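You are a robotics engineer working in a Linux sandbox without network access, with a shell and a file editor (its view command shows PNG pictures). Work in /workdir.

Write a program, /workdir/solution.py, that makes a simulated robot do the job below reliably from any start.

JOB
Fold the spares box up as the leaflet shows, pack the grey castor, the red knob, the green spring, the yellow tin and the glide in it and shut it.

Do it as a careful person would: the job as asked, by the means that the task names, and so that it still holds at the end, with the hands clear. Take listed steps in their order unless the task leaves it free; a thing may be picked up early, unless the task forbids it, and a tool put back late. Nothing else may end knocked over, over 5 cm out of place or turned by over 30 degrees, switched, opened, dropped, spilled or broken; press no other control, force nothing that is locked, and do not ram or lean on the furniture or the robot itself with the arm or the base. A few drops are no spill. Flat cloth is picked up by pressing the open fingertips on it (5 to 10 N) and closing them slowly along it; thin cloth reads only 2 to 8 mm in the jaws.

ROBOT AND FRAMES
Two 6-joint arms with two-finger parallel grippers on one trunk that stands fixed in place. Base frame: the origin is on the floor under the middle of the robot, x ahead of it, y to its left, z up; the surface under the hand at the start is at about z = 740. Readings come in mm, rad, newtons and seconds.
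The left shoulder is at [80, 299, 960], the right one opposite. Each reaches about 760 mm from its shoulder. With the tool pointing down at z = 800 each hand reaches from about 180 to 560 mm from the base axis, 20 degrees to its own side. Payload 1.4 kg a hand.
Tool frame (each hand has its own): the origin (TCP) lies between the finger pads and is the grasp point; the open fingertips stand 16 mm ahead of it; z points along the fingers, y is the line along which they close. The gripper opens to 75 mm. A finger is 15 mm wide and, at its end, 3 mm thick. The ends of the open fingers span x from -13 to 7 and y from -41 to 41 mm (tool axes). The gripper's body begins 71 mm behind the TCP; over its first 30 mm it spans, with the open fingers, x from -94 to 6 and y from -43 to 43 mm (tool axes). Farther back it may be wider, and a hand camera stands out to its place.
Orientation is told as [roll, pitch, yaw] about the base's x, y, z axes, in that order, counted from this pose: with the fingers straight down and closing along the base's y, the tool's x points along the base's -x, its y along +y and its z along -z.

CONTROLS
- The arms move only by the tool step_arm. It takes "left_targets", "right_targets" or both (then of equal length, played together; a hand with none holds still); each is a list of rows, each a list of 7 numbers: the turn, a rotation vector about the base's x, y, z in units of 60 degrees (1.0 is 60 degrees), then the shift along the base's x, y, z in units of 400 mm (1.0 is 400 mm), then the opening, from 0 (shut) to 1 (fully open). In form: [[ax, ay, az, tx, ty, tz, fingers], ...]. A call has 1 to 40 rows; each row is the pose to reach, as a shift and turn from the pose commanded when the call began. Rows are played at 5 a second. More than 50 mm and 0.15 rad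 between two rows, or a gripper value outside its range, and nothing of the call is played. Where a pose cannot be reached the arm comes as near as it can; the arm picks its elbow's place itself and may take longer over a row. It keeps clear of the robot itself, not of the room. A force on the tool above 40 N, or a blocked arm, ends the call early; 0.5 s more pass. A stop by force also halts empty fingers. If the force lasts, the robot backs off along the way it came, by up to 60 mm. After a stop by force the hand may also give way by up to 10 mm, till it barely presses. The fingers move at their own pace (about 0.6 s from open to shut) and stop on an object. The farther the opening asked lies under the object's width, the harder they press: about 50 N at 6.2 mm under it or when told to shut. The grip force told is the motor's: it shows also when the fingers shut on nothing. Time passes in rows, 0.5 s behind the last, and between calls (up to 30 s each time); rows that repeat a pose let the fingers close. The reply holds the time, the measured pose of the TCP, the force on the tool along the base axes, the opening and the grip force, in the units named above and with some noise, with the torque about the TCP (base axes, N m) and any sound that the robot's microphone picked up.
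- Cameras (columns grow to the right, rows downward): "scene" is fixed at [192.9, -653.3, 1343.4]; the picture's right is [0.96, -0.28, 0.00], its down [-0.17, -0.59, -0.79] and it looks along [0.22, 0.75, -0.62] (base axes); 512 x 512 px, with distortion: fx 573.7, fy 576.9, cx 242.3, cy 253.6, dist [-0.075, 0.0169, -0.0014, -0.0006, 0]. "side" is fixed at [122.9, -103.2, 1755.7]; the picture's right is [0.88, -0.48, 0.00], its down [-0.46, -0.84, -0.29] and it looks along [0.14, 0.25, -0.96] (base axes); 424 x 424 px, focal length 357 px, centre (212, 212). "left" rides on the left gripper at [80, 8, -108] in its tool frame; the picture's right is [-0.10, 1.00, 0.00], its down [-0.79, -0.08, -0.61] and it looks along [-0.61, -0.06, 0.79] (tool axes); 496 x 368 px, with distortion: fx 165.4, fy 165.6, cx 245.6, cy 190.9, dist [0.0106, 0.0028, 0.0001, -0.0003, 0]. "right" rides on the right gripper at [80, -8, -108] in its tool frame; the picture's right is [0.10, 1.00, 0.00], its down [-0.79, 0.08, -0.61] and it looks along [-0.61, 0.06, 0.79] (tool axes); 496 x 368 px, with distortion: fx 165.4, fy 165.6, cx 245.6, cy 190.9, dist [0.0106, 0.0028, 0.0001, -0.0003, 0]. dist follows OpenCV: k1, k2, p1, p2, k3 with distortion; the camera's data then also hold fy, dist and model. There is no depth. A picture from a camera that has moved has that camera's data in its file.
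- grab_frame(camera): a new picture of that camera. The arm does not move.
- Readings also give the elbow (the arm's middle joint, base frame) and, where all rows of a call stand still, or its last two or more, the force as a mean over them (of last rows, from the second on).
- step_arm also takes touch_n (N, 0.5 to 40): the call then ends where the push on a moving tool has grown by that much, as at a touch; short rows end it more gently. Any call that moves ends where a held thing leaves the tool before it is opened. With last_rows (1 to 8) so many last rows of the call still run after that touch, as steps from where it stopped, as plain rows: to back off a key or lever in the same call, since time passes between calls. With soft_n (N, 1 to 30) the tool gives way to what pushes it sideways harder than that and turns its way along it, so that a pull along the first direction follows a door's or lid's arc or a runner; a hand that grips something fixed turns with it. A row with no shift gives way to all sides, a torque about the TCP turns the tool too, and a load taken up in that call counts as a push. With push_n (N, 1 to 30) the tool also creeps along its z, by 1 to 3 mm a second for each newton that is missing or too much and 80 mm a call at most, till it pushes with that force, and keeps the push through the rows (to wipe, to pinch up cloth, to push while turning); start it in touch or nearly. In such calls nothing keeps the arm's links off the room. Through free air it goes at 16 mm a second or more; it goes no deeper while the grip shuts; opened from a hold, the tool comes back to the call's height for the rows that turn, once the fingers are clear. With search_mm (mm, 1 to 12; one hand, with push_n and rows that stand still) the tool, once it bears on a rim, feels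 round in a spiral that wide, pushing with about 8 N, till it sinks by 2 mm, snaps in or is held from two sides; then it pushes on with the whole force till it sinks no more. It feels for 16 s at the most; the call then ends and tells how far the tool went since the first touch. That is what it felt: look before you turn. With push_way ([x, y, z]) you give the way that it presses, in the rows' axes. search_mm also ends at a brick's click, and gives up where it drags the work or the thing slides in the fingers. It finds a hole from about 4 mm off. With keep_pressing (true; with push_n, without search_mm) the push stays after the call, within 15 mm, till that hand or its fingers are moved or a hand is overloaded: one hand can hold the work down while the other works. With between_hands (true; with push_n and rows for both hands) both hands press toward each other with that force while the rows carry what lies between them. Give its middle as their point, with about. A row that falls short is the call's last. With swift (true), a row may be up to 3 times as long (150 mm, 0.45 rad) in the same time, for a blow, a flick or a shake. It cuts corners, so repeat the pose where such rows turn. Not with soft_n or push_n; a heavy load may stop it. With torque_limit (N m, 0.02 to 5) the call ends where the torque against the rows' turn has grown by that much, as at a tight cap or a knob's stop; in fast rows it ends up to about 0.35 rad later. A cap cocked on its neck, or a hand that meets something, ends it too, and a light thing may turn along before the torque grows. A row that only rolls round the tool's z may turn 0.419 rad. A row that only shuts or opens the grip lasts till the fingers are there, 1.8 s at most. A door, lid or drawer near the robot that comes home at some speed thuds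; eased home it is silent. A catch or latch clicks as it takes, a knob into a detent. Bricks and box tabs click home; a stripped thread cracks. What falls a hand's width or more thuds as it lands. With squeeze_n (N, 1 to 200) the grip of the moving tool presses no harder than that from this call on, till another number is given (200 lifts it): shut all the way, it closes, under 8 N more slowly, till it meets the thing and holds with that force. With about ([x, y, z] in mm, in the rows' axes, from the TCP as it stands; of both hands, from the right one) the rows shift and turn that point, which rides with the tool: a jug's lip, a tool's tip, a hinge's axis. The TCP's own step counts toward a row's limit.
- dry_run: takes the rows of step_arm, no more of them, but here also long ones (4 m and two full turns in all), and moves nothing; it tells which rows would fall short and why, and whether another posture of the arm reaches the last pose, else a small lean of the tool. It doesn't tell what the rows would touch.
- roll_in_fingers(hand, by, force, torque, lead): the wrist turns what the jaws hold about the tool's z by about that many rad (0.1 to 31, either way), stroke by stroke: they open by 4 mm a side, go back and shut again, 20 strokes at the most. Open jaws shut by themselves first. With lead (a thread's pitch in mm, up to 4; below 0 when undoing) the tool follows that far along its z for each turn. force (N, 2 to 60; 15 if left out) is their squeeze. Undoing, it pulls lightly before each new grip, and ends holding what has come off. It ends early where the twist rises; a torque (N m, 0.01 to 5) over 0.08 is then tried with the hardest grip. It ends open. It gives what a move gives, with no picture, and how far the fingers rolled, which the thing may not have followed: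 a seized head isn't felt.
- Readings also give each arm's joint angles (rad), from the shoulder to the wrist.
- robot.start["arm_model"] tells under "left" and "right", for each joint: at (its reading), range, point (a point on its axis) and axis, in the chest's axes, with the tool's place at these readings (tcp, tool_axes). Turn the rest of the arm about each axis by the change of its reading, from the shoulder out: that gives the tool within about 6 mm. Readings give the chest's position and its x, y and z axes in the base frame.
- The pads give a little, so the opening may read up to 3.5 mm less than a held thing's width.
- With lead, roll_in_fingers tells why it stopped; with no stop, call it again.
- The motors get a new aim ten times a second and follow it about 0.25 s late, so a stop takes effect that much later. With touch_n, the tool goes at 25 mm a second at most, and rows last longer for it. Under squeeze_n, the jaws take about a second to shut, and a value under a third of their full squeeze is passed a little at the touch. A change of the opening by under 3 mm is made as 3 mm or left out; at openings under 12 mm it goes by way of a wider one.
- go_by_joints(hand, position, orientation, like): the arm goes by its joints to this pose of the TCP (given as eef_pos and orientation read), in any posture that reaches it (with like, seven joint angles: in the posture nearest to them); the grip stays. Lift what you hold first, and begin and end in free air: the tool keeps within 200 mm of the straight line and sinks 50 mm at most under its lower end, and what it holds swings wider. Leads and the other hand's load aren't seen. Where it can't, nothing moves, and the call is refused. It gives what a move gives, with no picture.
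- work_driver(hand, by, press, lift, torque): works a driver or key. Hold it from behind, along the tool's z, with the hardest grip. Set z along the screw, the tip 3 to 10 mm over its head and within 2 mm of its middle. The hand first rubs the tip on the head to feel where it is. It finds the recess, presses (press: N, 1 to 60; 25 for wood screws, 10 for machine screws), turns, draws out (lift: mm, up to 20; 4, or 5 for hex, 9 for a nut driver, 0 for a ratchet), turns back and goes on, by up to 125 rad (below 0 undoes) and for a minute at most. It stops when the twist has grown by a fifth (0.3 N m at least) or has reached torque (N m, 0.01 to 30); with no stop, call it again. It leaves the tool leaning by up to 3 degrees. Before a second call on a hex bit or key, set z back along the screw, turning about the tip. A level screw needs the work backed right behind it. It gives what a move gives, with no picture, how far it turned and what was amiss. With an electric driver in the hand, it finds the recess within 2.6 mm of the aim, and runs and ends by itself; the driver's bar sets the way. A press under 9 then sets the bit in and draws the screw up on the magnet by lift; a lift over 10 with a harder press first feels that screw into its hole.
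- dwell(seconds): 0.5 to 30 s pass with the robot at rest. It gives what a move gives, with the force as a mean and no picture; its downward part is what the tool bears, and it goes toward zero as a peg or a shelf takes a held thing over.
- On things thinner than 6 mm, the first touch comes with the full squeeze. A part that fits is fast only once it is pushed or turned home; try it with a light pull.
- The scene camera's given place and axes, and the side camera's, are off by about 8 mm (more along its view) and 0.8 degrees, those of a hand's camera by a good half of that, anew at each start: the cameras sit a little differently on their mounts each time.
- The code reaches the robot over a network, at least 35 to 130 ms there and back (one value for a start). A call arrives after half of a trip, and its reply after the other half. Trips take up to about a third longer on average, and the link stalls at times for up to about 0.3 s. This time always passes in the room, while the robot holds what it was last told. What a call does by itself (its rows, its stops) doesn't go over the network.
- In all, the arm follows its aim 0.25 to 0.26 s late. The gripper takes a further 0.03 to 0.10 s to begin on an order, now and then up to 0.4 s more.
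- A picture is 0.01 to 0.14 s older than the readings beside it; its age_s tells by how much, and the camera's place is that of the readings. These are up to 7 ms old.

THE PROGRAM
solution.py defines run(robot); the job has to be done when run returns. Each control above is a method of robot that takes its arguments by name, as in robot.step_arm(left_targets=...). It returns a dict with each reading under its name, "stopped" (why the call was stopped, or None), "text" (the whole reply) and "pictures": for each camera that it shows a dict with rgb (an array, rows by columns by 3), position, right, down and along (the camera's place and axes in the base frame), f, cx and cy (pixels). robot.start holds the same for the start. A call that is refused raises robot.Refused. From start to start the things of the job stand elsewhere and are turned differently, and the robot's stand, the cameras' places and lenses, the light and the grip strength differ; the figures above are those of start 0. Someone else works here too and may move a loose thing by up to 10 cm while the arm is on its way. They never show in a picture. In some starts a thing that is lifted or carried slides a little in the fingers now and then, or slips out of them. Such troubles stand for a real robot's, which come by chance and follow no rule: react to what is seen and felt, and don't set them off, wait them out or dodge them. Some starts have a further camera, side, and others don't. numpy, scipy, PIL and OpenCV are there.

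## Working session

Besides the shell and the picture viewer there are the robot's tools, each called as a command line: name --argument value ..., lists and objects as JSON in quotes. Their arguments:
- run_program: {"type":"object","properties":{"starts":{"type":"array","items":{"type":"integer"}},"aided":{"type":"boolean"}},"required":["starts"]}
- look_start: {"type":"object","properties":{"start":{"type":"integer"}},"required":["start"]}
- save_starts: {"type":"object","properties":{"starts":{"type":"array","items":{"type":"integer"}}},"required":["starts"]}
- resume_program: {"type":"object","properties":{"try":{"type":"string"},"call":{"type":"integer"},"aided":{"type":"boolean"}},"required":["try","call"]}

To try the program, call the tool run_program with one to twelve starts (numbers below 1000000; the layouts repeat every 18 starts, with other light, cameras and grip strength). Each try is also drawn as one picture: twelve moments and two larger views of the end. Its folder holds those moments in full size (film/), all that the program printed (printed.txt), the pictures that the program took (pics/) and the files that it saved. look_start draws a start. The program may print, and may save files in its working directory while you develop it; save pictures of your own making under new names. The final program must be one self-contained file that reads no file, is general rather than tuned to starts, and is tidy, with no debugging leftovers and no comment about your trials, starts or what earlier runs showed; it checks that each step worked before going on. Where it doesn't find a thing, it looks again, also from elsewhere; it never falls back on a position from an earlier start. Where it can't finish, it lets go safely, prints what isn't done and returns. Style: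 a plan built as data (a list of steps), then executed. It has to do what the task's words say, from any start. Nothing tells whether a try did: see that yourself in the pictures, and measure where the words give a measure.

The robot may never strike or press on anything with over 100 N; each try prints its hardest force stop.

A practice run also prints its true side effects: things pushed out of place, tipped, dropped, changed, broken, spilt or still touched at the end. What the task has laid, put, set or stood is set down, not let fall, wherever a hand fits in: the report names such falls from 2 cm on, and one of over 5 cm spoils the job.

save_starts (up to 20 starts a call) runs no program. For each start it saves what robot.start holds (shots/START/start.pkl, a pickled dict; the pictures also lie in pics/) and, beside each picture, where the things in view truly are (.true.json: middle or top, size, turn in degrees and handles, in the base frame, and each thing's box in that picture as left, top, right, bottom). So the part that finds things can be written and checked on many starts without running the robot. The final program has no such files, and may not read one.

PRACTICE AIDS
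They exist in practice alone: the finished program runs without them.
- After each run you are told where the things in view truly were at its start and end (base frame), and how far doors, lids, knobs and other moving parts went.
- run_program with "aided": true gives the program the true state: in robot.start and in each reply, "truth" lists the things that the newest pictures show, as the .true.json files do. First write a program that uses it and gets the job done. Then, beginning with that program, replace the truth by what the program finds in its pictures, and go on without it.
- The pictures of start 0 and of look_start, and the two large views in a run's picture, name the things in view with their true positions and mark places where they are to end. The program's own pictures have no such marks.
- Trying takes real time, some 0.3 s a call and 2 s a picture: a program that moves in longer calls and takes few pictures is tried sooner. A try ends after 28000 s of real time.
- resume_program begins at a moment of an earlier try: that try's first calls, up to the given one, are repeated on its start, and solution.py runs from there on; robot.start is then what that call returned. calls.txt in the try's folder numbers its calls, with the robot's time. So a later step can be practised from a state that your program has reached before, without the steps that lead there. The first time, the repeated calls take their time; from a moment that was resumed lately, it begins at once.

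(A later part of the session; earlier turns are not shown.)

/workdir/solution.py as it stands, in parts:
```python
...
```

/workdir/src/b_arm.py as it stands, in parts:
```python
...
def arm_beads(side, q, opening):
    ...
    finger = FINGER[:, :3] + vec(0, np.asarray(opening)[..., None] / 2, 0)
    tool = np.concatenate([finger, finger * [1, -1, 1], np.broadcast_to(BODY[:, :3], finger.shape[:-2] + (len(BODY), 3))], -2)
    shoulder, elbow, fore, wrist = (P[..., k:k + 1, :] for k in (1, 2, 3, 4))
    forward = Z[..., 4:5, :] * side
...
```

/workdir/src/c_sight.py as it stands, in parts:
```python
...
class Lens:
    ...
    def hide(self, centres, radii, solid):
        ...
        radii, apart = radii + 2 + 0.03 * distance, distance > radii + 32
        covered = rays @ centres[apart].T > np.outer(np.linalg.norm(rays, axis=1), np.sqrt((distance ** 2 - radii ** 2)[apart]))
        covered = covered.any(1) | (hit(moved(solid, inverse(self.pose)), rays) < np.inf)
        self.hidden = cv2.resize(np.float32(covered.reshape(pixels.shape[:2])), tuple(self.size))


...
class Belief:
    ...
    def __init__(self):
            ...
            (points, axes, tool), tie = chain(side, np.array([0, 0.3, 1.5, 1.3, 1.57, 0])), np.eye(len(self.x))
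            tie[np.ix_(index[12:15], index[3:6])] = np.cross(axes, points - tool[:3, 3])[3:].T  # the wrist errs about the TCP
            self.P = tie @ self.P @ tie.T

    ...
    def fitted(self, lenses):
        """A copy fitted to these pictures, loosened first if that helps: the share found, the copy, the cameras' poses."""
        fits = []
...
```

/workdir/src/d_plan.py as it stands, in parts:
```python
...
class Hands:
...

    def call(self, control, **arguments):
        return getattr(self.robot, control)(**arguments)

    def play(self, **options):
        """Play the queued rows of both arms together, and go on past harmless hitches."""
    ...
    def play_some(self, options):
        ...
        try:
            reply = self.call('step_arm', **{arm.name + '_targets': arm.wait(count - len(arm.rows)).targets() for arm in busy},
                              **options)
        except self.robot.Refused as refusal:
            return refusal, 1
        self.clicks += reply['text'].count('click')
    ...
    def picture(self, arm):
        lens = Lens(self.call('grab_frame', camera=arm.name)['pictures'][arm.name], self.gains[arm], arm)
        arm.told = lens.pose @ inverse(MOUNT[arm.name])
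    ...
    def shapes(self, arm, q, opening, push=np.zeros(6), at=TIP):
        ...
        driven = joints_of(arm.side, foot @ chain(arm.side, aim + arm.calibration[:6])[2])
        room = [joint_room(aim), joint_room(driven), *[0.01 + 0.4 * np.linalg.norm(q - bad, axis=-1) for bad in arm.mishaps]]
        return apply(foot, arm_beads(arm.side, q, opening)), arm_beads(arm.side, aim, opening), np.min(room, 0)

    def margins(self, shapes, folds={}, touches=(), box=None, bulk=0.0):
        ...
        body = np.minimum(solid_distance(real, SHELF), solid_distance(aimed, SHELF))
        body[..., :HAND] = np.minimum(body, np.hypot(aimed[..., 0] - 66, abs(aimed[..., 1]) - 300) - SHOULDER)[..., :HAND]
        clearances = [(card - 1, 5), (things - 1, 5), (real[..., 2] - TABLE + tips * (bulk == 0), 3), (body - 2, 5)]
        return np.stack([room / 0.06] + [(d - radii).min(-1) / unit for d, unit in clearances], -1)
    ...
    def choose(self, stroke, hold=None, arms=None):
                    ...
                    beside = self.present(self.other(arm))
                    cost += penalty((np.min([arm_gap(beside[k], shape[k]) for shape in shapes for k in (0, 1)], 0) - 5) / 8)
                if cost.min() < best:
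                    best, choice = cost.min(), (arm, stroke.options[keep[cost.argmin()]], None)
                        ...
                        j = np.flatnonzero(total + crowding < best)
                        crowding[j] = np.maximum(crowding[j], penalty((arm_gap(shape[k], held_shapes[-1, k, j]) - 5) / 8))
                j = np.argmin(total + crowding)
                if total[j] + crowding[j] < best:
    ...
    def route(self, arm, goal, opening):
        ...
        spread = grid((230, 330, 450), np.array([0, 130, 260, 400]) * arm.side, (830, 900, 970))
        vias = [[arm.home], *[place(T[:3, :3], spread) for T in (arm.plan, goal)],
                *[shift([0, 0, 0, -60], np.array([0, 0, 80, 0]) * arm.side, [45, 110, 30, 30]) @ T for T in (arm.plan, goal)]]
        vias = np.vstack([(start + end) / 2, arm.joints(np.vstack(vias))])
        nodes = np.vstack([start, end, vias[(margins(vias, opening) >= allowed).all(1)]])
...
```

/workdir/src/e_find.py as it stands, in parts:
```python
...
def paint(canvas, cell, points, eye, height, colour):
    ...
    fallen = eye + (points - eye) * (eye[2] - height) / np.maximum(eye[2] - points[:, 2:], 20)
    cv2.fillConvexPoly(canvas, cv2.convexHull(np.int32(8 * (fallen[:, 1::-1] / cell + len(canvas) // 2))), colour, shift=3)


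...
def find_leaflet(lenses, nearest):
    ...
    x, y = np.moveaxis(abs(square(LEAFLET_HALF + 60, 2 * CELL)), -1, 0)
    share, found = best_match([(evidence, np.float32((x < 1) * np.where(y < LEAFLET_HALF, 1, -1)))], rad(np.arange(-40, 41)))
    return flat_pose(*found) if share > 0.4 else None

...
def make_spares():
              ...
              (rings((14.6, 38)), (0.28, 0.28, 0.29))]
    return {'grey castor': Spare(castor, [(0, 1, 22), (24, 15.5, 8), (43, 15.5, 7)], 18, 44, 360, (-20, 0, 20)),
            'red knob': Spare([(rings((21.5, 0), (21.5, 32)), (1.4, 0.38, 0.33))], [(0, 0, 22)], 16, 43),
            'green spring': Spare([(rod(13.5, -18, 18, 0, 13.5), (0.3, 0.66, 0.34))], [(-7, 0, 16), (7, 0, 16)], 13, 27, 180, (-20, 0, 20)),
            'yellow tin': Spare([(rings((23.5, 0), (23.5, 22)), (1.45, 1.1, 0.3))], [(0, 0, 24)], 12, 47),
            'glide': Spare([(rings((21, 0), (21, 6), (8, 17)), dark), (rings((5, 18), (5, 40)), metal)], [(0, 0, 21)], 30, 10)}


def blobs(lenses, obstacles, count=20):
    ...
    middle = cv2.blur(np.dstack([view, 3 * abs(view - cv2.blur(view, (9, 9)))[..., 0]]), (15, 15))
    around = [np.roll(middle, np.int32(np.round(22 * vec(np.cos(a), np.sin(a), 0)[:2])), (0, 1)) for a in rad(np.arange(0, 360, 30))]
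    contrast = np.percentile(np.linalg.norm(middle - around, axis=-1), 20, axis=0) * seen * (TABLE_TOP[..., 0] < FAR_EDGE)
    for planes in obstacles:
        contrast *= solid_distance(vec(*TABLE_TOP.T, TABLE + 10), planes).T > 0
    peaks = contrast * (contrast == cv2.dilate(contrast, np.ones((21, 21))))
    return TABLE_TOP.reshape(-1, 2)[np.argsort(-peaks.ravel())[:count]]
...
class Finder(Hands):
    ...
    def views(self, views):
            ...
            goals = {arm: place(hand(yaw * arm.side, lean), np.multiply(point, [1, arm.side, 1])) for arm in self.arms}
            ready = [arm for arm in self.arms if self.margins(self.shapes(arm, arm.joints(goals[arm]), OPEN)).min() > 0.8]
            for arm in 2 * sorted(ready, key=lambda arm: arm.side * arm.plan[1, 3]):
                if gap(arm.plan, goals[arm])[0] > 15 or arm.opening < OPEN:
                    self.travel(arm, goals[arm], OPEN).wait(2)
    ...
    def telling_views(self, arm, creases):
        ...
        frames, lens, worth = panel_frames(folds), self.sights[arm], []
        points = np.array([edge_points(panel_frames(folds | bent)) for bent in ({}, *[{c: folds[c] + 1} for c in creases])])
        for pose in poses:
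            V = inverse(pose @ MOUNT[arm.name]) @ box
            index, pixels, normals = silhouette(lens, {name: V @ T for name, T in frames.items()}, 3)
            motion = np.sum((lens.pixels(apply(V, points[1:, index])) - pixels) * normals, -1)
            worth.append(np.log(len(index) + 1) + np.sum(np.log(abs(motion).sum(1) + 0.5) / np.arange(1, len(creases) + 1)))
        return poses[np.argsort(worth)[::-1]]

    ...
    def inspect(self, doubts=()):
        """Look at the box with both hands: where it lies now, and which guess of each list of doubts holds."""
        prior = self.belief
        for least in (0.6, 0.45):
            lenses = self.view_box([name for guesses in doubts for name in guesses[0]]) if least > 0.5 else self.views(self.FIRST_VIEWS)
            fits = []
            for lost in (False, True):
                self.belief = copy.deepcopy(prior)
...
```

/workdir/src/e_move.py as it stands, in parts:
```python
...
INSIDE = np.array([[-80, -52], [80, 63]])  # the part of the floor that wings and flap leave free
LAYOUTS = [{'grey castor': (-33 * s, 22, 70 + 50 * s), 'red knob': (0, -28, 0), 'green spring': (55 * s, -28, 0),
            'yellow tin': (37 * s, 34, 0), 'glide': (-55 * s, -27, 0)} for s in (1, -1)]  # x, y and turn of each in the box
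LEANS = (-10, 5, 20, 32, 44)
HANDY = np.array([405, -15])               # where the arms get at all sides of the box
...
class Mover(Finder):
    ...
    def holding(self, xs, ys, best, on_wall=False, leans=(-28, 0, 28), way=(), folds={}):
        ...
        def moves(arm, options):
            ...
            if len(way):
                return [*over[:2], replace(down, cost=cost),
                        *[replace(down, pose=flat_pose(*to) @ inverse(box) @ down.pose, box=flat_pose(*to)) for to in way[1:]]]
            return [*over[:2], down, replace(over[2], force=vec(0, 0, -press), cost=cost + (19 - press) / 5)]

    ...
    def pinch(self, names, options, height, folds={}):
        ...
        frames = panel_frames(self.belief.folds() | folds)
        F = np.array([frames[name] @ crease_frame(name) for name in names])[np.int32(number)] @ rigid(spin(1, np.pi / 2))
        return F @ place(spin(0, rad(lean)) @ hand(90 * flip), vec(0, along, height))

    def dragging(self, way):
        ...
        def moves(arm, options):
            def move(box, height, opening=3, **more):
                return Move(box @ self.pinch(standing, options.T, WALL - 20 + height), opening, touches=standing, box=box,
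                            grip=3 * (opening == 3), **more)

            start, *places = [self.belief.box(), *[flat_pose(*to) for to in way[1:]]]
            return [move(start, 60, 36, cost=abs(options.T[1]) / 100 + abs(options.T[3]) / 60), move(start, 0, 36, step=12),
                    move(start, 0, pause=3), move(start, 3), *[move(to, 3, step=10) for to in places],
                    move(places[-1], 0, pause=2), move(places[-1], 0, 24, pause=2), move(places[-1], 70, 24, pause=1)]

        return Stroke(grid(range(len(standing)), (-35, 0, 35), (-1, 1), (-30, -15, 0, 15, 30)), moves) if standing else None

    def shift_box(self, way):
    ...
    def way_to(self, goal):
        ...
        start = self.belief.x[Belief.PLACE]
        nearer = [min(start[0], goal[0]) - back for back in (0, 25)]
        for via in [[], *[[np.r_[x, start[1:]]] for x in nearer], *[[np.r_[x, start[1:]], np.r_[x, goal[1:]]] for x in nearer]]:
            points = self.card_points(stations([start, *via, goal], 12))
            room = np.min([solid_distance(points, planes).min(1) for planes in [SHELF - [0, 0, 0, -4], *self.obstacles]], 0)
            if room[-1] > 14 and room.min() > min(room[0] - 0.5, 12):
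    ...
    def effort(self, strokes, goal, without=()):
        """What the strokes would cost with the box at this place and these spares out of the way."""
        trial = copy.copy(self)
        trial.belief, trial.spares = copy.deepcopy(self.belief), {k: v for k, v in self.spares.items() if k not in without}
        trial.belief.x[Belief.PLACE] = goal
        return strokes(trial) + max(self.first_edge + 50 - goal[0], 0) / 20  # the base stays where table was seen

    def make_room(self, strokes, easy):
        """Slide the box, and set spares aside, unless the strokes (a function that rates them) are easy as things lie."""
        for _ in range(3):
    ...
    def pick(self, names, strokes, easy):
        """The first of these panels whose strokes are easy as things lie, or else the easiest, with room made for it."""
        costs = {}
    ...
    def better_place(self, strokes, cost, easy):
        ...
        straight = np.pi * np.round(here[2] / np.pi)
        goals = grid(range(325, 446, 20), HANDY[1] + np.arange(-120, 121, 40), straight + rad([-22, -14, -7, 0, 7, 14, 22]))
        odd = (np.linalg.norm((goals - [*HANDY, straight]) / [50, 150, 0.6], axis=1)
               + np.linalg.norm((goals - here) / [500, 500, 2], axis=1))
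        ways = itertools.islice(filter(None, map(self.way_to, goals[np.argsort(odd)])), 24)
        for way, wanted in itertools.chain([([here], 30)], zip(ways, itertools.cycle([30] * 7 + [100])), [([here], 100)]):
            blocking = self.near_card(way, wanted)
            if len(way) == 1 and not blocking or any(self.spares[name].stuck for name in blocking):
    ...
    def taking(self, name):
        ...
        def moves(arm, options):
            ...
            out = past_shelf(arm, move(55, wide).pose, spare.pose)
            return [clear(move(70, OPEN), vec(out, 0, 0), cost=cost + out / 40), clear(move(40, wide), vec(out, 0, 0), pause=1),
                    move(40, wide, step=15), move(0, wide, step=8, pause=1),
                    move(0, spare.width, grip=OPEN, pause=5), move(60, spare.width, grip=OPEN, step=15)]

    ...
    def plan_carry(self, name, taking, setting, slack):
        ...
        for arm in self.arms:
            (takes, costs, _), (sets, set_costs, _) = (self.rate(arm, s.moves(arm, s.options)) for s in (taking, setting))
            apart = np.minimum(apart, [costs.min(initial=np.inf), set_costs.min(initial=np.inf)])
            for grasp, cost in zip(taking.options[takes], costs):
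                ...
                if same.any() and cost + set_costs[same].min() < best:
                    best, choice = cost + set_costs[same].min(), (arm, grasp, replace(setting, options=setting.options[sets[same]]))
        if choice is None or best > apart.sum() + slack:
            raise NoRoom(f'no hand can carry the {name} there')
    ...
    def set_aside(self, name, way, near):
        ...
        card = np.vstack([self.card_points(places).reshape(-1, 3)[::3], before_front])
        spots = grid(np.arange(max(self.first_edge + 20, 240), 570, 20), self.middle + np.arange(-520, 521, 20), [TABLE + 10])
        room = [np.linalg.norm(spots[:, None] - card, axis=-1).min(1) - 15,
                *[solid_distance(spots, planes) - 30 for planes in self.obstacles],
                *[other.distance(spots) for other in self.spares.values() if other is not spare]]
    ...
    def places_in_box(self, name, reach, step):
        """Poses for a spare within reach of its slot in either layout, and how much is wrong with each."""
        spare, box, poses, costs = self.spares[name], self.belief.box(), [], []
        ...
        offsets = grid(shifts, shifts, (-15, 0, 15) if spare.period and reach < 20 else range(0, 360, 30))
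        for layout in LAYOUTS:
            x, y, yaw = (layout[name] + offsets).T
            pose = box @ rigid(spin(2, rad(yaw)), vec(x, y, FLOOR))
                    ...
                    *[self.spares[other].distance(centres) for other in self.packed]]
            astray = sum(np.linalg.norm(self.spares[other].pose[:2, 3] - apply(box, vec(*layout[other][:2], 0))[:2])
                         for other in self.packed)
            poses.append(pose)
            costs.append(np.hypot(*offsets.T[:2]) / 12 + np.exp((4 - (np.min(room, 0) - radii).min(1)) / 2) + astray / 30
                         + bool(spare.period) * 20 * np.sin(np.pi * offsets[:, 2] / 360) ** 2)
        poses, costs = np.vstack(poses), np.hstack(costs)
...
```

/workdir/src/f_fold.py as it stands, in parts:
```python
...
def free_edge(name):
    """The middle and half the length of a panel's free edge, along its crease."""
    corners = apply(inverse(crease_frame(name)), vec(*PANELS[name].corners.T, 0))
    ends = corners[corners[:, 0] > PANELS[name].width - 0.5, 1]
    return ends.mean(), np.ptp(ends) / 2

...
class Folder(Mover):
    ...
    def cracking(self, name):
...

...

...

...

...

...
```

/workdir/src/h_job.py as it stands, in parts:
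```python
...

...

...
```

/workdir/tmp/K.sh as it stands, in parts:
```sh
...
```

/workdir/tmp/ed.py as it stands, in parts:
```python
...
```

```bash
cd /workdir/tmp; rm -rf /tmp/src_bak9; cp -r ../src /tmp/src_bak9; cat > l2.py <<'E'
from ed import *
sub('b_arm',
"""    tool = np.concatenate([finger, finger * [1, -1, 1], np.broadcast_to(BODY[:, :3], finger.shape[:-2] + (len(BODY), 3))], -2)
""","""    body = np.broadcast_to(BODY[:, :3], finger.shape[:-2] + (len(BODY), 3))
    tool = np.concatenate([finger, finger * [1, -1, 1], body], -2)
""")
sub('c_sight',
"""        covered = rays @ centres[apart].T > np.outer(np.linalg.norm(rays, axis=1), np.sqrt((distance ** 2 - radii ** 2)[apart]))
""","""        tangents = np.sqrt((distance ** 2 - radii ** 2)[apart])
        covered = rays @ centres[apart].T > np.outer(np.linalg.norm(rays, axis=1), tangents)
""",
"""            tie[np.ix_(index[12:15], index[3:6])] = np.cross(axes, points - tool[:3, 3])[3:].T  # the wrist errs about the TCP
""","""            # the wrist's errors turn the tool about the TCP, so they come with a shift of the foot
            tie[np.ix_(index[12:15], index[3:6])] = np.cross(axes, points - tool[:3, 3])[3:].T
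""",
'"""A copy fitted to these pictures, loosened first if that helps: the share found, the copy, the cameras\' poses."""',
'"""Fit a copy to these pictures, loosened if that helps; returns the share found, the copy and the poses."""')
sub('d_plan',
"""        try:
            reply = self.call('step_arm', **{arm.name + '_targets': arm.wait(count - len(arm.rows)).targets() for arm in busy},
                              **options)
""","""        targets = {arm.name + '_targets': arm.wait(count - len(arm.rows)).targets() for arm in busy}
        try:
            reply = self.call('step_arm', **targets, **options)
""",
"""        room = [joint_room(aim), joint_room(driven), *[0.01 + 0.4 * np.linalg.norm(q - bad, axis=-1) for bad in arm.mishaps]]
""","""        room = [joint_room(aim), joint_room(driven),
                *[0.01 + 0.4 * np.linalg.norm(q - bad, axis=-1) for bad in arm.mishaps]]
""",
"""        body[..., :HAND] = np.minimum(body, np.hypot(aimed[..., 0] - 66, abs(aimed[..., 1]) - 300) - SHOULDER)[..., :HAND]
""","""        shoulders = np.hypot(aimed[..., 0] - 66, abs(aimed[..., 1]) - 300) - SHOULDER
        body[..., :HAND] = np.minimum(body, shoulders)[..., :HAND]
""",
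"""                    cost += penalty((np.min([arm_gap(beside[k], shape[k]) for shape in shapes for k in (0, 1)], 0) - 5) / 8)
""","""                    apart = np.min([arm_gap(beside[k], shape[k]) for shape in shapes for k in (0, 1)], 0)
                    cost += penalty((apart - 5) / 8)
""",
"""                        crowding[j] = np.maximum(crowding[j], penalty((arm_gap(shape[k], held_shapes[-1, k, j]) - 5) / 8))
""","""                        apart = arm_gap(shape[k], held_shapes[-1, k, j])
                        crowding[j] = np.maximum(crowding[j], penalty((apart - 5) / 8))
""",
"""        vias = [[arm.home], *[place(T[:3, :3], spread) for T in (arm.plan, goal)],
                *[shift([0, 0, 0, -60], np.array([0, 0, 80, 0]) * arm.side, [45, 110, 30, 30]) @ T for T in (arm.plan, goal)]]
""","""        hops, ends = shift([0, 0, 0, -60], np.array([0, 0, 80, 0]) * arm.side, [45, 110, 30, 30]), (arm.plan, goal)
        vias = [[arm.home], *[place(T[:3, :3], spread) for T in ends], *[hops @ T for T in ends]]
""")
sub('e_find',
"""    cv2.fillConvexPoly(canvas, cv2.convexHull(np.int32(8 * (fallen[:, 1::-1] / cell + len(canvas) // 2))), colour, shift=3)
""","""    outline = cv2.convexHull(np.int32(8 * (fallen[:, 1::-1] / cell + len(canvas) // 2)))
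    cv2.fillConvexPoly(canvas, outline, colour, shift=3)
""",
"""    share, found = best_match([(evidence, np.float32((x < 1) * np.where(y < LEAFLET_HALF, 1, -1)))], rad(np.arange(-40, 41)))
""","""    line = np.float32((x < 1) * np.where(y < LEAFLET_HALF, 1, -1))
    share, found = best_match([(evidence, line)], rad(np.arange(-40, 41)))
""",
"""    return {'grey castor': Spare(castor, [(0, 1, 22), (24, 15.5, 8), (43, 15.5, 7)], 18, 44, 360, (-20, 0, 20)),
            'red knob': Spare([(rings((21.5, 0), (21.5, 32)), (1.4, 0.38, 0.33))], [(0, 0, 22)], 16, 43),
            'green spring': Spare([(rod(13.5, -18, 18, 0, 13.5), (0.3, 0.66, 0.34))], [(-7, 0, 16), (7, 0, 16)], 13, 27, 180, (-20, 0, 20)),
            'yellow tin': Spare([(rings((23.5, 0), (23.5, 22)), (1.45, 1.1, 0.3))], [(0, 0, 24)], 12, 47),
            'glide': Spare([(rings((21, 0), (21, 6), (8, 17)), dark), (rings((5, 18), (5, 40)), metal)], [(0, 0, 21)], 30, 10)}
""","""    knob = [(rings((21.5, 0), (21.5, 32)), (1.4, 0.38, 0.33))]
    spring = [(rod(13.5, -18, 18, 0, 13.5), (0.3, 0.66, 0.34))]
    tin = [(rings((23.5, 0), (23.5, 22)), (1.45, 1.1, 0.3))]
    glide = [(rings((21, 0), (21, 6), (8, 17)), dark), (rings((5, 18), (5, 40)), metal)]
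    return {'grey castor': Spare(castor, [(0, 1, 22), (24, 15.5, 8), (43, 15.5, 7)], 18, 44, 360, (-20, 0, 20)),
            'red knob': Spare(knob, [(0, 0, 22)], 16, 43),
            'green spring': Spare(spring, [(-7, 0, 16), (7, 0, 16)], 13, 27, 180, (-20, 0, 20)),
            'yellow tin': Spare(tin, [(0, 0, 24)], 12, 47),
            'glide': Spare(glide, [(0, 0, 21)], 30, 10)}
""",
"""    around = [np.roll(middle, np.int32(np.round(22 * vec(np.cos(a), np.sin(a), 0)[:2])), (0, 1)) for a in rad(np.arange(0, 360, 30))]
    contrast = np.percentile(np.linalg.norm(middle - around, axis=-1), 20, axis=0) * seen * (TABLE_TOP[..., 0] < FAR_EDGE)
""","""    around = [np.roll(middle, np.int32(np.round(22 * vec(np.cos(a), np.sin(a), 0)[:2])), (0, 1))
              for a in rad(np.arange(0, 360, 30))]
    contrast = np.percentile(np.linalg.norm(middle - around, axis=-1), 20, axis=0)
    contrast *= seen & (TABLE_TOP[..., 0] < FAR_EDGE)
""",
"""            ready = [arm for arm in self.arms if self.margins(self.shapes(arm, arm.joints(goals[arm]), OPEN)).min() > 0.8]
""","""            ready = [arm for arm in self.arms
                     if self.margins(self.shapes(arm, arm.joints(goals[arm]), OPEN)).min() > 0.8]
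""",
"""        points = np.array([edge_points(panel_frames(folds | bent)) for bent in ({}, *[{c: folds[c] + 1} for c in creases])])
""","""        points = np.array([edge_points(panel_frames(folds | {name: folds[name] + 1})) for name in creases])
        points = points.reshape(-1, len(EDGE_POINTS), 3)
""",
"apply(V, points[1:, index])","apply(V, points[:, index])",
"""            worth.append(np.log(len(index) + 1) + np.sum(np.log(abs(motion).sum(1) + 0.5) / np.arange(1, len(creases) + 1)))
""","""            telling = np.log(abs(motion).sum(1) + 0.5) / np.arange(1, len(creases) + 1)
            worth.append(np.log(len(index) + 1) + telling.sum())
""",
"""        prior = self.belief
        for least in (0.6, 0.45):
            lenses = self.view_box([name for guesses in doubts for name in guesses[0]]) if least > 0.5 else self.views(self.FIRST_VIEWS)
            fits = []
""","""        prior, creases = self.belief, [name for guesses in doubts for name in guesses[0]]
        for least, close in ((0.6, True), (0.45, False)):
            lenses, fits = self.view_box(creases) if close else self.views(self.FIRST_VIEWS), []
""")
sub('e_move',
"""LAYOUTS = [{'grey castor': (-33 * s, 22, 70 + 50 * s), 'red knob': (0, -28, 0), 'green spring': (55 * s, -28, 0),
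            'yellow tin': (37 * s, 34, 0), 'glide': (-55 * s, -27, 0)} for s in (1, -1)]  # x, y and turn of each in the box
""","""PACKINGS = [{'grey castor': (-33 * s, 22, 70 + 50 * s), 'red knob': (0, -28, 0), 'green spring': (55 * s, -28, 0),
             'yellow tin': (37 * s, 34, 0), 'glide': (-55 * s, -27, 0)} for s in (1, -1)]  # x, y and turn in the box
""","for layout in LAYOUTS:","for slots in PACKINGS:","(layout[name] + offsets)","(slots[name] + offsets)","*layout[other][:2]","*slots[other][:2]","in either layout","in either packing",
"""                return [*over[:2], replace(down, cost=cost),
                        *[replace(down, pose=flat_pose(*to) @ inverse(box) @ down.pose, box=flat_pose(*to)) for to in way[1:]]]
""","""                places = [flat_pose(*to) for to in way[1:]]
                return [*over[:2], replace(down, cost=cost),
                        *[replace(down, pose=to @ inverse(box) @ down.pose, box=to) for to in places]]
""",
"""        F = np.array([frames[name] @ crease_frame(name) for name in names])[np.int32(number)] @ rigid(spin(1, np.pi / 2))
        return F @ place(""","""        F = np.array([frames[name] @ crease_frame(name) for name in names])[np.int32(number)]
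        return F @ rigid(spin(1, np.pi / 2)) @ place(""",
"""                return Move(box @ self.pinch(standing, options.T, WALL - 20 + height), opening, touches=standing, box=box,
                            grip=3 * (opening == 3), **more)
""","""                return Move(box @ self.pinch(standing, options.T, WALL - 20 + height), opening, touches=standing,
                            box=box, grip=3 * (opening == 3), **more)
""",
"""            return [move(start, 60, 36, cost=abs(options.T[1]) / 100 + abs(options.T[3]) / 60), move(start, 0, 36, step=12),
""","""            cost = abs(options.T[1]) / 100 + abs(options.T[3]) / 60
            return [move(start, 60, 36, cost=cost), move(start, 0, 36, step=12),
""",
"""        return Stroke(grid(range(len(standing)), (-35, 0, 35), (-1, 1), (-30, -15, 0, 15, 30)), moves) if standing else None
""","""        options = grid(range(len(standing)), (-35, 0, 35), (-1, 1), (-30, -15, 0, 15, 30))
        return Stroke(options, moves) if standing else None
""",
"""        nearer = [min(start[0], goal[0]) - back for back in (0, 25)]
        for via in [[], *[[np.r_[x, start[1:]]] for x in nearer], *[[np.r_[x, start[1:]], np.r_[x, goal[1:]]] for x in nearer]]:
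""","""        nearer, solids = [min(start[0], goal[0]) - back for back in (0, 25)], [SHELF - [0, 0, 0, -4], *self.obstacles]
        detours = [[np.r_[x, start[1:]], np.r_[x, goal[1:]]] for x in nearer]
        for via in [[], *[detour[:1] for detour in detours], *detours]:
""","for planes in [SHELF - [0, 0, 0, -4], *self.obstacles]], 0)","for planes in solids], 0)",
"""        trial = copy.copy(self)
        trial.belief, trial.spares = copy.deepcopy(self.belief), {k: v for k, v in self.spares.items() if k not in without}
        trial.belief.x[Belief.PLACE] = goal
        return strokes(trial) +""","""        twin = copy.copy(self)
        twin.spares = {name: spare for name, spare in self.spares.items() if name not in without}
        twin.belief = copy.deepcopy(self.belief)
        twin.belief.x[Belief.PLACE] = goal
        return strokes(twin) +""",
'"""Slide the box, and set spares aside, unless the strokes (a function that rates them) are easy as things lie."""',
'"""Slide the box and set spares aside, unless the strokes (a function that rates them) are easy already."""',
'"""The first of these panels whose strokes are easy as things lie, or else the easiest, with room made for it."""',
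'"""The first of these panels whose strokes are easy already, or else the easiest, with room made for it."""',
"""        goals = grid(range(325, 446, 20), HANDY[1] + np.arange(-120, 121, 40), straight + rad([-22, -14, -7, 0, 7, 14, 22]))
""","""        goals = grid(range(325, 446, 20), HANDY[1] + np.arange(-120, 121, 40),
                     straight + rad([-22, -14, -7, 0, 7, 14, 22]))
""",
"""        for way, wanted in itertools.chain([([here], 30)], zip(ways, itertools.cycle([30] * 7 + [100])), [([here], 100)]):
""","""        rooms = itertools.cycle([30] * 7 + [100])
        for way, wanted in itertools.chain([([here], 30)], zip(ways, rooms), [([here], 100)]):
""",
"""            return [clear(move(70, OPEN), vec(out, 0, 0), cost=cost + out / 40), clear(move(40, wide), vec(out, 0, 0), pause=1),
""","""            return [clear(move(70, OPEN), vec(out, 0, 0), cost=cost + out / 40),
                    clear(move(40, wide), vec(out, 0, 0), pause=1),
""",
"""            (takes, costs, _), (sets, set_costs, _) = (self.rate(arm, s.moves(arm, s.options)) for s in (taking, setting))
""","""            takes, costs, _ = self.rate(arm, taking.moves(arm, taking.options))
            sets, set_costs, _ = self.rate(arm, setting.moves(arm, setting.options))
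""",
"""                    best, choice = cost + set_costs[same].min(), (arm, grasp, replace(setting, options=setting.options[sets[same]]))
""","""                    best = cost + set_costs[same].min()
                    choice = arm, grasp, replace(setting, options=setting.options[sets[same]])
""",
"""        spots = grid(np.arange(max(self.first_edge + 20, 240), 570, 20), self.middle + np.arange(-520, 521, 20), [TABLE + 10])
""","""        spots = grid(np.arange(max(self.first_edge + 20, 240), 570, 20), self.middle + np.arange(-520, 521, 20),
                     [TABLE + 10])
""",
"""            costs.append(np.hypot(*offsets.T[:2]) / 12 + np.exp((4 - (np.min(room, 0) - radii).min(1)) / 2) + astray / 30
""","""            crowding = np.exp((4 - (np.min(room, 0) - radii).min(1)) / 2)
            costs.append(np.hypot(*offsets.T[:2]) / 12 + crowding + astray / 30
""")
sub('f_fold',
"""            return [move(-3, OPEN, 50, cost=cost), move(-3, OPEN, 14, step=12), move(-3, OPEN, 0, step=3), move(-3, OPEN, 0, 8, lift=-3),
                    move(-3, OPEN, 0, press, lift=-3), move(-3, span, 0, press, 4, -3, grip=22, pause=5), *tips,
""","""            return [move(-3, OPEN, 50, cost=cost), move(-3, OPEN, 14, step=12), move(-3, OPEN, 0, step=3),
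                    move(-3, OPEN, 0, 8, lift=-3), move(-3, OPEN, 0, press, lift=-3),
                    move(-3, span, 0, press, 4, -3, grip=22, pause=5), *tips,
""",
"""        return Stroke(grid(middle + np.linspace(-1, 1, 5) * (half - 12), (-1, 1), range(-24, 25, 8), (27, 37, 47)), moves)
""","""        return Stroke(grid(middle + spots, (-1, 1), range(-24, 25, 8), (27, 37, 47)), moves)
""",
"width, (middle, half) = PANELS[name].width, free_edge(name)","width, (middle, spots) = PANELS[name].width, free_edge(name)",
"        middle, half = free_edge(name)","        middle, spots = free_edge(name)",
'''    """The middle and half the length of a panel's free edge, along its crease."""''','''    """The middle of a panel's free edge, along its crease, and the offsets from it at which to work."""''',
"return ends.mean(), np.ptp(ends) / 2","return ends.mean(), np.linspace(-1, 1, 5) * (np.ptp(ends) / 2 - 12)",
"options = grid(middle + np.linspace(-1, 1, 5) * (half - 12), range(-90, 91, 30)","options = grid(middle + spots, range(-90, 91, 30)",
"""            *land, press, grip = [replace(m, pose=outwards @ m.pose, torque=m.torque * (1 + 2 * retry)) for m in moves[1:6]]
""","""            *land, press, grip = [replace(move, pose=outwards @ move.pose, torque=move.torque * (1 + 2 * retry))
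                                  for move in moves[1:6]]
""",
"""        tip = edge - (min(overlap, edge[2] + 1) if angle < 90 else overlap) * way + stands_out(R, -normal)[..., None] * normal + vec(0, along, 0)
""","""        depth = min(overlap, edge[2] + 1) if angle < 90 else overlap
        tip = edge - depth * way + stands_out(R, -normal)[..., None] * normal + vec(0, along, 0)
""",
"""            cost = abs(along - middle) / 150 + (np.maximum(overhang(R) + 12, 0) / 16) ** 2 + np.hypot(*options.T[2:]) / 80
""","""            cost = (abs(along - middle) / 150 + (np.maximum(overhang(R) + 12, 0) / 16) ** 2
                    + np.hypot(*options.T[2:]) / 80)
""",
"""                share = np.clip(share + np.interp(gained / lead, [0.1, 0.6, 1, 1.5, 2.5], [0.3, 0, 0, -0.3, -0.55]), 0.4, 2.2)
""","""                more = np.interp(gained / lead, [0.1, 0.6, 1, 1.5, 2.5], [0.3, 0, 0, -0.3, -0.55])
                share = np.clip(share + more, 0.4, 2.2)
""",
"""            scale = min(1, 26 / np.linalg.norm(force + np.linalg.solve(soft, ahead)), 90 / np.linalg.norm(ahead + soft @ force))
""","""            scale = min(1, 26 / np.linalg.norm(force + np.linalg.solve(soft, ahead)),
                        90 / np.linalg.norm(ahead + soft @ force))
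""",
'''"""Feel for the table beside a flap's edge, and skim over it to this move's pose; returns how much higher that is."""''',
'''"""Feel for the table beside a flap's edge and skim over it to this move; returns how much higher that is."""''',
"""        self.follow(arm, [*[at(a, share=u) for a, u in zip(back, (0.4, 0.15, 0))], clear(at(back[-1]), 8 * away + 45 * UP)], holder)
""","""        easing = [at(a, share=u) for a, u in zip(back, (0.4, 0.15, 0))]
        self.follow(arm, [*easing, clear(at(back[-1]), 8 * away + 45 * UP)], holder)
""",
"""        return Move(pose, opening, -down * UP, folds=dict(zip(FRONT, (90, 90, inner))), touches=AT_FRONT, **{'step': 12} | more)
""","""        return Move(pose, opening, -down * UP, folds=dict(zip(FRONT, (90, 90, inner))), touches=AT_FRONT, step=12,
                    **more)
""",
"""            self.follow(arm, [replace(above, force=above.force + pull), replace(move, force=move.force + pull - harder * UP)], holder)
""","""            self.follow(arm, [replace(above, force=above.force + pull),
                              replace(move, force=move.force + pull - harder * UP)], holder)
""")
sub('g_lid',
"""                frames = panel_frames(folds | bent)
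                pose = box @ self.pinch(WINGS, (number, s * along, flip, s * (lean - slip * (back + lid))), 26 + height, bent)
""","""                frames, tilt = panel_frames(folds | bent), lean - slip * (back + lid)
                pose = box @ self.pinch(WINGS, (number, s * along, flip, s * tilt), 26 + height, bent)
""",
"""        overlap = np.interp(back + lid, [70, 115], [28, deepest])
        move = self.pushing('back', 'lid', {'back': back, 'lid': lid}, R, along, 'back' if back < 89 else 'lid', overlap, share)
""","""        overlap, yields = np.interp(back + lid, [70, 115], [28, deepest]), 'back' if back < 89 else 'lid'
        move = self.pushing('back', 'lid', {'back': back, 'lid': lid}, R, along, yields, overlap, share)
""",
"""            along, R = options.T[0], hand(*options.T[1:])
            away, pushes = self.hinge('back')[:3, 0], [self.on_lid(R, along, *angles, deepest, span=span) for angles in path]
""","""            along, R, away = options.T[0], hand(*options.T[1:]), self.hinge('back')[:3, 0]
            pushes = [self.on_lid(R, along, *angles, deepest, span=span) for angles in path]
""",
"""        self.follow(arm, [replace(move, force=move.force * u) for move, u in zip(moves[-3:4:-1], (0.6, 0.3, 0, 0))], holder)
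""","""        easing = [replace(move, force=move.force * u) for move, u in zip(moves[-3:4:-1], (0.6, 0.3, 0, 0))]
        self.follow(arm, easing, holder)
""",
"""            return [beside(first, -34, 28, cost=abs(along) / 60 + abs(options.T[2]) / 60), beside(first, -10, 20), first,
""","""            cost = abs(along) / 60 + abs(options.T[2]) / 60
            return [beside(first, -34, 28, cost=cost), beside(first, -10, 20), first,
""",
"""            first, *rest = [replace(move, force=capped(move.force + extra[arm] * way, 19)) for arm, move, way in zip(paths, moves, ways)]
""","""            first, *rest = [replace(move, force=capped(move.force + extra[arm] * way, 19))
                            for arm, move, way in zip(paths, moves, ways)]
""",
"""            for arm, move in zip(paths, [replace(first, force=first.force + brace, torque=np.cross(lever, brace)), *rest]):
""","""            first = replace(first, force=first.force + brace, torque=np.cross(lever, brace))
            for arm, move in zip(paths, [first, *rest]):
""",
'''"""The swing that begins the shutting; a lid that is bent already is pushed near its crease, or its wings catch."""''',
'''"""The swing that begins the shutting; a lid that is bent is pushed near its crease, lest its wings catch."""''',
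"""        near, hold, half, down, low, shut = (
            self.on_lid(spin(1, rad(min(56 - lid, 0))) @ local[:3, :3], apply(local, TIP)[1], 90, lid, 93 - 0.2 * lid, share, SPAN)
""","""        R, along = local[:3, :3], apply(local, TIP)[1]
        near, hold, half, down, low, shut = (
            self.on_lid(spin(1, rad(min(56 - lid, 0))) @ R, along, 90, lid, 93 - 0.2 * lid, share, SPAN)
""")
sub('h_job',
"""            return cost if cost == np.inf else cost / 2 + job.choose(job.folding_over(name, over), job.holding_for(name))[0]
""","""            if cost == np.inf:
                return cost
            return cost / 2 + job.choose(job.folding_over(name, over), job.holding_for(name))[0]
""",
"""        *[Step(f'pack the {name}', Job.put_in, (name,), 7) for name in ('grey castor', 'red knob', 'green spring', 'yellow tin', 'glide')],
""","""        Step('pack the grey castor', Job.put_in, ('grey castor',), 7),
        Step('pack the red knob', Job.put_in, ('red knob',), 7),
        Step('pack the green spring', Job.put_in, ('green spring',), 7),
        Step('pack the yellow tin', Job.put_in, ('yellow tin',), 7),
        Step('pack the glide', Job.put_in, ('glide',), 7),
""")
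E
python3 l2.py; cd ../src;  awk 'length>120{print FILENAME":"FNR":"length": "$0}' *.py | grep -v "self.note"; grep -n "straddle(" f_fold.py | grep step
cat > ../tmp/build.py <<'E'
import re,ast,sys
parts=[]
for f in 'a_base b_arm c_sight d_plan e_find e_move f_fold g_lid h_job'.split():
    s=open(f'/workdir/src/{f}.py').read()
    s=re.sub(r'^from \w+ import \*\n','',s)
    s=re.sub(r'^ *self\.note\(.*\n','',s,flags=re.M)
    parts.append(s.strip('\n'))
s='\n\n\n'.join(parts)+'\n'
def sub(a,b):
    global s
    assert s.count(a)==1,a
    s=s.replace(a,b)
sub("""    def call(self, control, **arguments):
        return getattr(self.robot, control)(**arguments)

""",'')
sub("self.call('step_arm', ","self.robot.step_arm(")
sub("self.call('grab_frame', ","self.robot.grab_frame(")
assert 'self.call' not in s and 'note(' not in s
ast.parse(s)
open(sys.argv[1] if len(sys.argv)>1 else '/workdir/solution.py','w').write(s)
print(len(s.split('\n')),'lines; longest',max(map(len,s.split('\n'))))
E
cd ../tmp; cp ../solution.py sol_dev_old.py; python3 build.py /workdir/tmp/final.py
cat > unused.py <<'E'
import ast,re,collections
s=open('/workdir/tmp/final.py').read();t=ast.parse(s)
words=collections.Counter(re.findall(r'\w+',s))
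for n in ast.walk(t):
    if isinstance(n,(ast.FunctionDef,ast.ClassDef)) and words[n.name]<2: print('unused def',n.name)
    if isinstance(n,ast.alias) and words[(n.asname or n.name).split('.')[-1]]<2: print('unused import',n.name)
loads={n.id for n in ast.walk(t) if isinstance(n,ast.Name) and isinstance(n.ctx,ast.Load)}|{n.attr for n in ast.walk(t) if isinstance(n,ast.Attribute) and isinstance(n.ctx,ast.Load)}
for n in ast.walk(t):
    if isinstance(n,ast.Name) and isinstance(n.ctx,ast.Store) and n.id not in loads and n.id!='_': print('unused name',n.id,n.lineno)
    if isinstance(n,ast.Attribute) and isinstance(n.ctx,ast.Store) and n.attr not in loads: print('unused attr',n.attr,n.lineno)
for f in ast.walk(t):
    if isinstance(f,ast.FunctionDef):
        L={n.id for n in ast.walk(f) if isinstance(n,ast.Name) and isinstance(n.ctx,ast.Load)}
        for n in ast.walk(f):
            if isinstance(n,ast.Name) and isinstance(n.ctx,ast.Store) and n.id not in L and n.id!='_': print('unused local',f.name,n.id,n.lineno)
        for a in f.args.args:
            if a.arg not in L and a.arg!='self': print('unused arg',f.name,a.arg)
import builtins,importlib.util,sys
spec=importlib.util.spec_from_file_location('final','/workdir/tmp/final.py');m=importlib.util.module_from_spec(spec);sys.modules['final']=m;spec.loader.exec_module(m)
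import symtable
def walk(tab):
    for y in tab.get_symbols():
        if y.is_global() and y.is_referenced() and not hasattr(m,y.get_name()) and not hasattr(builtins,y.get_name()): print('undefined',tab.get_name(),y.get_name())
    for c in tab.get_children(): walk(c)
walk(symtable.symtable(s,'final','exec'))
E
python3 unused.py
```

```text
2599 lines; longest 120
unused def run
unused arg moves arm
unused arg moves arm
unused arg moves arm
unused arg moves arm
unused arg moves arm
unused arg moves arm
unused arg moves arm
undefined top name
undefined top panel
undefined top s
```

```bash
cd /workdir/tmp; export OMP_NUM_THREADS=1 OPENBLAS_NUM_THREADS=1; rm -rf /tmp/old; mkdir -p /tmp/old; sed 's#/workdir/src#/tmp/src_bak9#' ../dev/harness.py > /tmp/old/harness.py; sed 's#/workdir/dev#/tmp/old#' offall.py > /tmp/old/offall.py
(cd /tmp/old; timeout 560 python3 offall.py 4,7,17 > /tmp/old/o.txt 2>&1) & timeout 560 python3 offall.py 4,7,17 > n.txt 2>&1; wait
f(){ sed -E 's/ [0-9.]+s$//; s/real=[0-9]+//; s/cpu[= ][0-9]+//' $1; }
diff <(f /tmp/old/o.txt) <(f n.txt) | head -20; wc -l n.txt; grep -E "#####|TROUBLE|CRASH|FAILED|aside|plan_carry grey" n.txt | cut -c1-170
```

```text
143c143
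< 0 CRASH 'NoneType' object has no attribute 'pose' ['close_up:142', 'shut_lid:33', 'shut_lid:172', 'flap_is_in:139', 'likeliest:274']
---
> 0 CRASH 'NoneType' object has no attribute 'pose' ['close_up:144', 'shut_lid:33', 'shut_lid:177', 'flap_is_in:143', 'likeliest:283']
278a279
> 0 route left [(2, 265, 397, 863), (10, 226, 259, 846), (10, 227, 129, 916), (9, 327, -1, 914), (6, 437, 18, 834)]
288c289
< 0 CRASH 'NoneType' object has no attribute 'pose' ['close_up:142', 'shut_lid:33', 'shut_lid:172', 'flap_is_in:139', 'likeliest:274']
---
> 0 CRASH 'NoneType' object has no attribute 'pose' ['close_up:144', 'shut_lid:33', 'shut_lid:177', 'flap_is_in:143', 'likeliest:283']
427c428
< 0 CRASH 'NoneType' object has no attribute 'pose' ['close_up:142', 'shut_lid:33', 'shut_lid:172', 'flap_is_in:139', 'likeliest:274']
---
> 0 CRASH 'NoneType' object has no attribute 'pose' ['close_up:144', 'shut_lid:33', 'shut_lid:177', 'flap_is_in:143', 'likeliest:283']
444 n.txt
##### 4
0 aside red knob
0 aside grey castor
0 plan_carry grey castor right [  0. -10.] 38 0.1s
0 plan_carry grey castor right [0. 5.] 34 0.1s
0 aside green spring
0 CRASH 'NoneType' object has no attribute 'pose' ['close_up:144', 'shut_lid:33', 'shut_lid:177', 'flap_is_in:143', 'likeliest:283']
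0 FAILED
##### 7
0 aside yellow tin
0 aside glide
0 aside grey castor
0 plan_carry grey castor right [  0. -10.] 48 0.2s
0 plan_carry grey castor right [0. 5.] 34 0.2s
0 CRASH 'NoneType' object has no attribute 'pose' ['close_up:144', 'shut_lid:33', 'shut_lid:177', 'flap_is_in:143', 'likeliest:283']
0 FAILED
##### 17
0 aside grey castor
0 plan_carry grey castor right [  0. -10.] 30 0.2s
0 plan_carry grey castor right [0. 5.] 34 0.2s
0 CRASH 'NoneType' object has no attribute 'pose' ['close_up:144', 'shut_lid:33', 'shut_lid:177', 'flap_is_in:143', 'likeliest:283']
0 FAILED
```

```bash
cd /workdir/tmp; export OMP_NUM_THREADS=1 OPENBLAS_NUM_THREADS=1; cat g3.py; cat > l3.py <<'E'
from g3 import *
W=pickle.load(open('/workdir/tmp/worlds.pkl','rb'))
for d in sorted(glob.glob('/workdir/runs/07[24]_*'))[int(sys.argv[1])::2]:
    run=d.split('/')[-1];w=W[int(d.split('start')[1])%18]
    try:
        J=replay(run);J.survey()
        print(run,[round(gap(J.spares[n].pose,w['spares'][n])[0]) for n in J.spares],len(J.obstacles),flush=True)
    except Exception as e: print(run,'x',repr(e));continue
E
(timeout 560 python3 l3.py 0 > l3_0.txt 2>&1 & timeout 560 python3 l3.py 1 > l3_1.txt 2>&1; wait); cat l3_0.txt l3_1.txt
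```

```text
import sys;sys.path.insert(0,'/workdir/tmp')
from pic import *
from g2 import load
np.set_printoptions(precision=3,suppress=True,linewidth=200)
L={0:(341,47,-12),1:(343,-37,25),2:(325,-40,-9),3:(379,-30,-9),4:(380,-38,2),5:(323,-19,-24),6:(499,-163,-2),7:(409,-158,-7),8:(444,-48,-14),9:(378,-168,4),10:(323,-126,-28),11:(344,61,-9),12:(434,-121,-15),13:(447,-7,-8),14:(268,21,-162),15:(410,18,-3),16:(466,-51,-11),17:(384,-124,17)}
class Replay(Dev):
    echo='only';quiet=True
    def call(s,control,**k): return {'pictures':{k['camera']:picture(s.run,s.queue.pop(0))}}
    def adopt(s,lenses,share,*a,**k): s.shares.append(round(share,2));return Job.adopt(s,lenses,share,*a,**k)
    def views(s,views):
        out=[]
        for k in range(len(views)):
            ps=[picture(s.run,c) for c in s.queue[:2]]
            for p in ps:
                arm=[a for a in s.arms if a.name==p['cam']][0];arm.told=Lens(p,1,arm).pose@inverse(MOUNT[arm.name]);arm.width=75
            for p in ps: out.append(s.picture([a for a in s.arms if a.name==p['cam']][0]))
        return out
def replay(run):
    d=glob.glob(f'/workdir/runs/{run}*')[0]
    F=Fake();F.start['pictures']={n:load(d+f'/pics/000_{n}.json') for n in ('left','right')}
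    J=Replay(F);J.run=run;J.shares=[];J.queue=[int(l.split()[0]) for l in open(d+'/calls.txt') if 'grab_frame' in l][:40];return J
if __name__=='__main__':
  for d in sorted(glob.glob('/workdir/runs/068_*'))+[f'/workdir/runs/067_start{n}' for n in (37,38,42,43,45,49,52)]:
    run=d.split('/')[-1];n=int(d.split('start')[1])%18
    J=replay(run);J.seek=lambda *a:0
    J.survey();x=J.belief.x
    print(n,np.round(x[:2]-L[n][:2]),J.shares,*[I(np.r_[a.calibration[:6]*1000,a.calibration[12:15]]) for a in J.arms],flush=True)
072_start72 [1, 4, 3, 2, 1] 1
072_start76 [0, 2, 1, 3, 1] 1
072_start78 [3, 1, 2, 3, 3] 1
072_start80 [3, 5, 2, 3, 3] 1
072_start84 [4, 4, 3, 3, 2] 1
072_start86 [4, 1, 3, 1, 1] 1
074_start100 [1, 0, 1, 3, 3] 1
074_start104 [4, 2, 3, 2, 1] 1
074_start106 [1, 2, 1, 3, 5] 1
074_start91 [2, 3, 1, 4, 2] 1
074_start93 [3, 2, 2, 3, 1] 1
074_start96 [3, 1, 3, 2, 4] 1
072_start74 [2, 2, 3, 4, 3] 1
072_start77 [2, 3, 1, 2, 2] 1
072_start79 [2, 1, 2, 3, 2] 1
072_start83 [1, 1, 0, 2, 2] 1
072_start85 [2, 3, 4, 2, 2] 1
072_start87 x IndexError('list index out of range')
074_start102 [3, 3, 3, 1, 2] 1
074_start105 [4, 3, 4, 0, 2] 1
074_start107 [2, 2, 2, 2, 4] 1
074_start92 [2, 2, 2, 2, 1] 1
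074_start95 [2, 2, 2, 2, 2] 1
074_start99 [0, 1, 1, 0, 3] 1
```

```bash
cd /workdir/tmp; export OMP_NUM_THREADS=1; head -30 ../runs/072_start87/log.txt | cut -c1-200; head -45 ../runs/072_start87/calls.txt | tr '\n' ';'; python3 - <<'E'
from g3 import *
J=replay('072_start87')
try: J.survey()
except Exception: traceback.print_exc()
print(J.shares,J.queue[:5])
E
```

```text
0 ===== 0 find the blank and the spares t=0 real=0
12   fit True [3, 4, 7, 8, 11, 12] 0.89 d [-20.1   8.4   0.6]
12 grey castor [ 327 -256]/10 true [ 327 -252  760]/5 tilt 90
12 red knob [ 559 -191]/0 true [ 559 -187  756]/-10 tilt 0
12 green spring [ 476 -325]/110 true [ 476 -321  753]/124 tilt 90
12 yellow tin [600 284]/0 true [597 285 751]/251 tilt 0
12 glide [474 454]/0 true [469 457 760]/63 tilt 0
12 ===== 1 fold the side walls up t=23 real=57
12 room 3 412,16,-3:7.5 412,16,-3:7.5* 412,16,-3:7.5*** 3s
12 pick right side 412,16,-3:7.5 412,16,-3:7.5* 412,16,-3:7.5*** 3s
12 choose cracking 3.69 right [-61.3   1.   24.   37. ] None 0.1s
15   fit True [15] 0.94 d [0.2 0.2 0.1]
16 touch [ 78 -60   5] plan [ 80 -61   3] w74.8 [ 0  0 -8] F [  1   1 -10] 
17 gripped [ 84 -56   6] plan [ 80 -61   3] w61.9 [ -4   0 -18] F [ -3   2 -16] 
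19   view right 7 [  80 -160  136] 0 0.1s
22   view left 27 [  0  80 136] -90 0.2s
24   fit True [21, 24] 0.97 d [-2.9  2.2 -0.6]
24 B 409 19 -3.9 Rside=7
26 T 406 20 -4.0 Rside=8
26 room 3 409,19,-4:7.5 409,19,-4:7.5* 409,19,-4:7.5*** 12s
26 pick right side 409,19,-4:7.5 409,19,-4:7.5* 409,19,-4:7.5*** 14s
26 choose cracking 4.0 right [-61.3   1.   24.   37. ] None 0.2s
29   fit True [29] 0.95 d [-0.6  0.1  0.1]
30 touch [ 79 -60   5] plan [ 80 -61   3] w74.8 [ 0  0 -8] F [  4   3 -11] 
31 gripped [ 83 -57   4] plan [ 80 -61   3] w63.6 [ -4   0 -18] F [ -5   3 -17] 
33   view right 6 [  80 -160  136] 0 0.2s
36   view left 26 [  0 160 136] -90 0.4s
38   fit True [35, 38] 0.85 d [-3.8  3.4 -1.2]
38 B 405 22 -5.1 Rfe=-4 Rside=10
40 T 400 23 -5.0 Rside=18
1 3.5 s step_arm;2 7.2 s step_arm;3 7.3 s grab_frame;4 7.5 s grab_frame;5 10.8 s step_arm;6 14.1 s step_arm;7 14.2 s grab_frame;8 14.4 s grab_frame;9 18.9 s step_arm;10 23.4 s step_arm;11 23.5 s grab_frame;12 23.6 s grab_frame;13 51.4 s step_arm;14 59.2 s step_arm;15 59.3 s grab_frame;16 62.4 s step_arm;17 64.8 s step_arm;18 69.1 s step_arm;19 70.3 s step_arm;20 76.5 s step_arm;21 76.6 s grab_frame;22 80.5 s step_arm;23 88.0 s step_arm;24 88.1 s grab_frame;25 89.1 s grab_frame;26 89.2 s grab_frame;27 99.8 s step_arm;28 104.7 s step_arm;29 104.8 s grab_frame;30 107.9 s step_arm;31 110.2 s step_arm;32 114.5 s step_arm;33 115.7 s step_arm;34 121.9 s step_arm;35 122.0 s grab_frame;36 126.0 s step_arm;37 132.5 s step_arm;38 132.6 s grab_frame;39 133.7 s grab_frame;40 133.8 s grab_frame;41 139.6 s step_arm;42 139.7 s grab_frame;43 142.5 s step_arm;44 143.5 s step_arm;45 148.0 s step_arm;[np.float64(0.88)] [24, 25, 26, 29, 35]Traceback (most recent call last):
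  File "<stdin>", line 3, in <module>
  File "/workdir/src/e_find.py", line 261, in survey
    for lens in self.views(self.CLOSE_VIEWS):
                ~~~~~~~~~~^^^^^^^^^^^^^^^^^^
  File "/workdir/tmp/g3.py", line 15, in views
    arm=[a for a in s.arms if a.name==p['cam']][0];arm.told=Lens(p,1,arm).pose@inverse(MOUNT[arm.name]);arm.width=75
        ~~~~~~~~~~~~~~~~~~~~~~~~~~~~~~~~~~~~~~~^^^
IndexError: list index out of range
```

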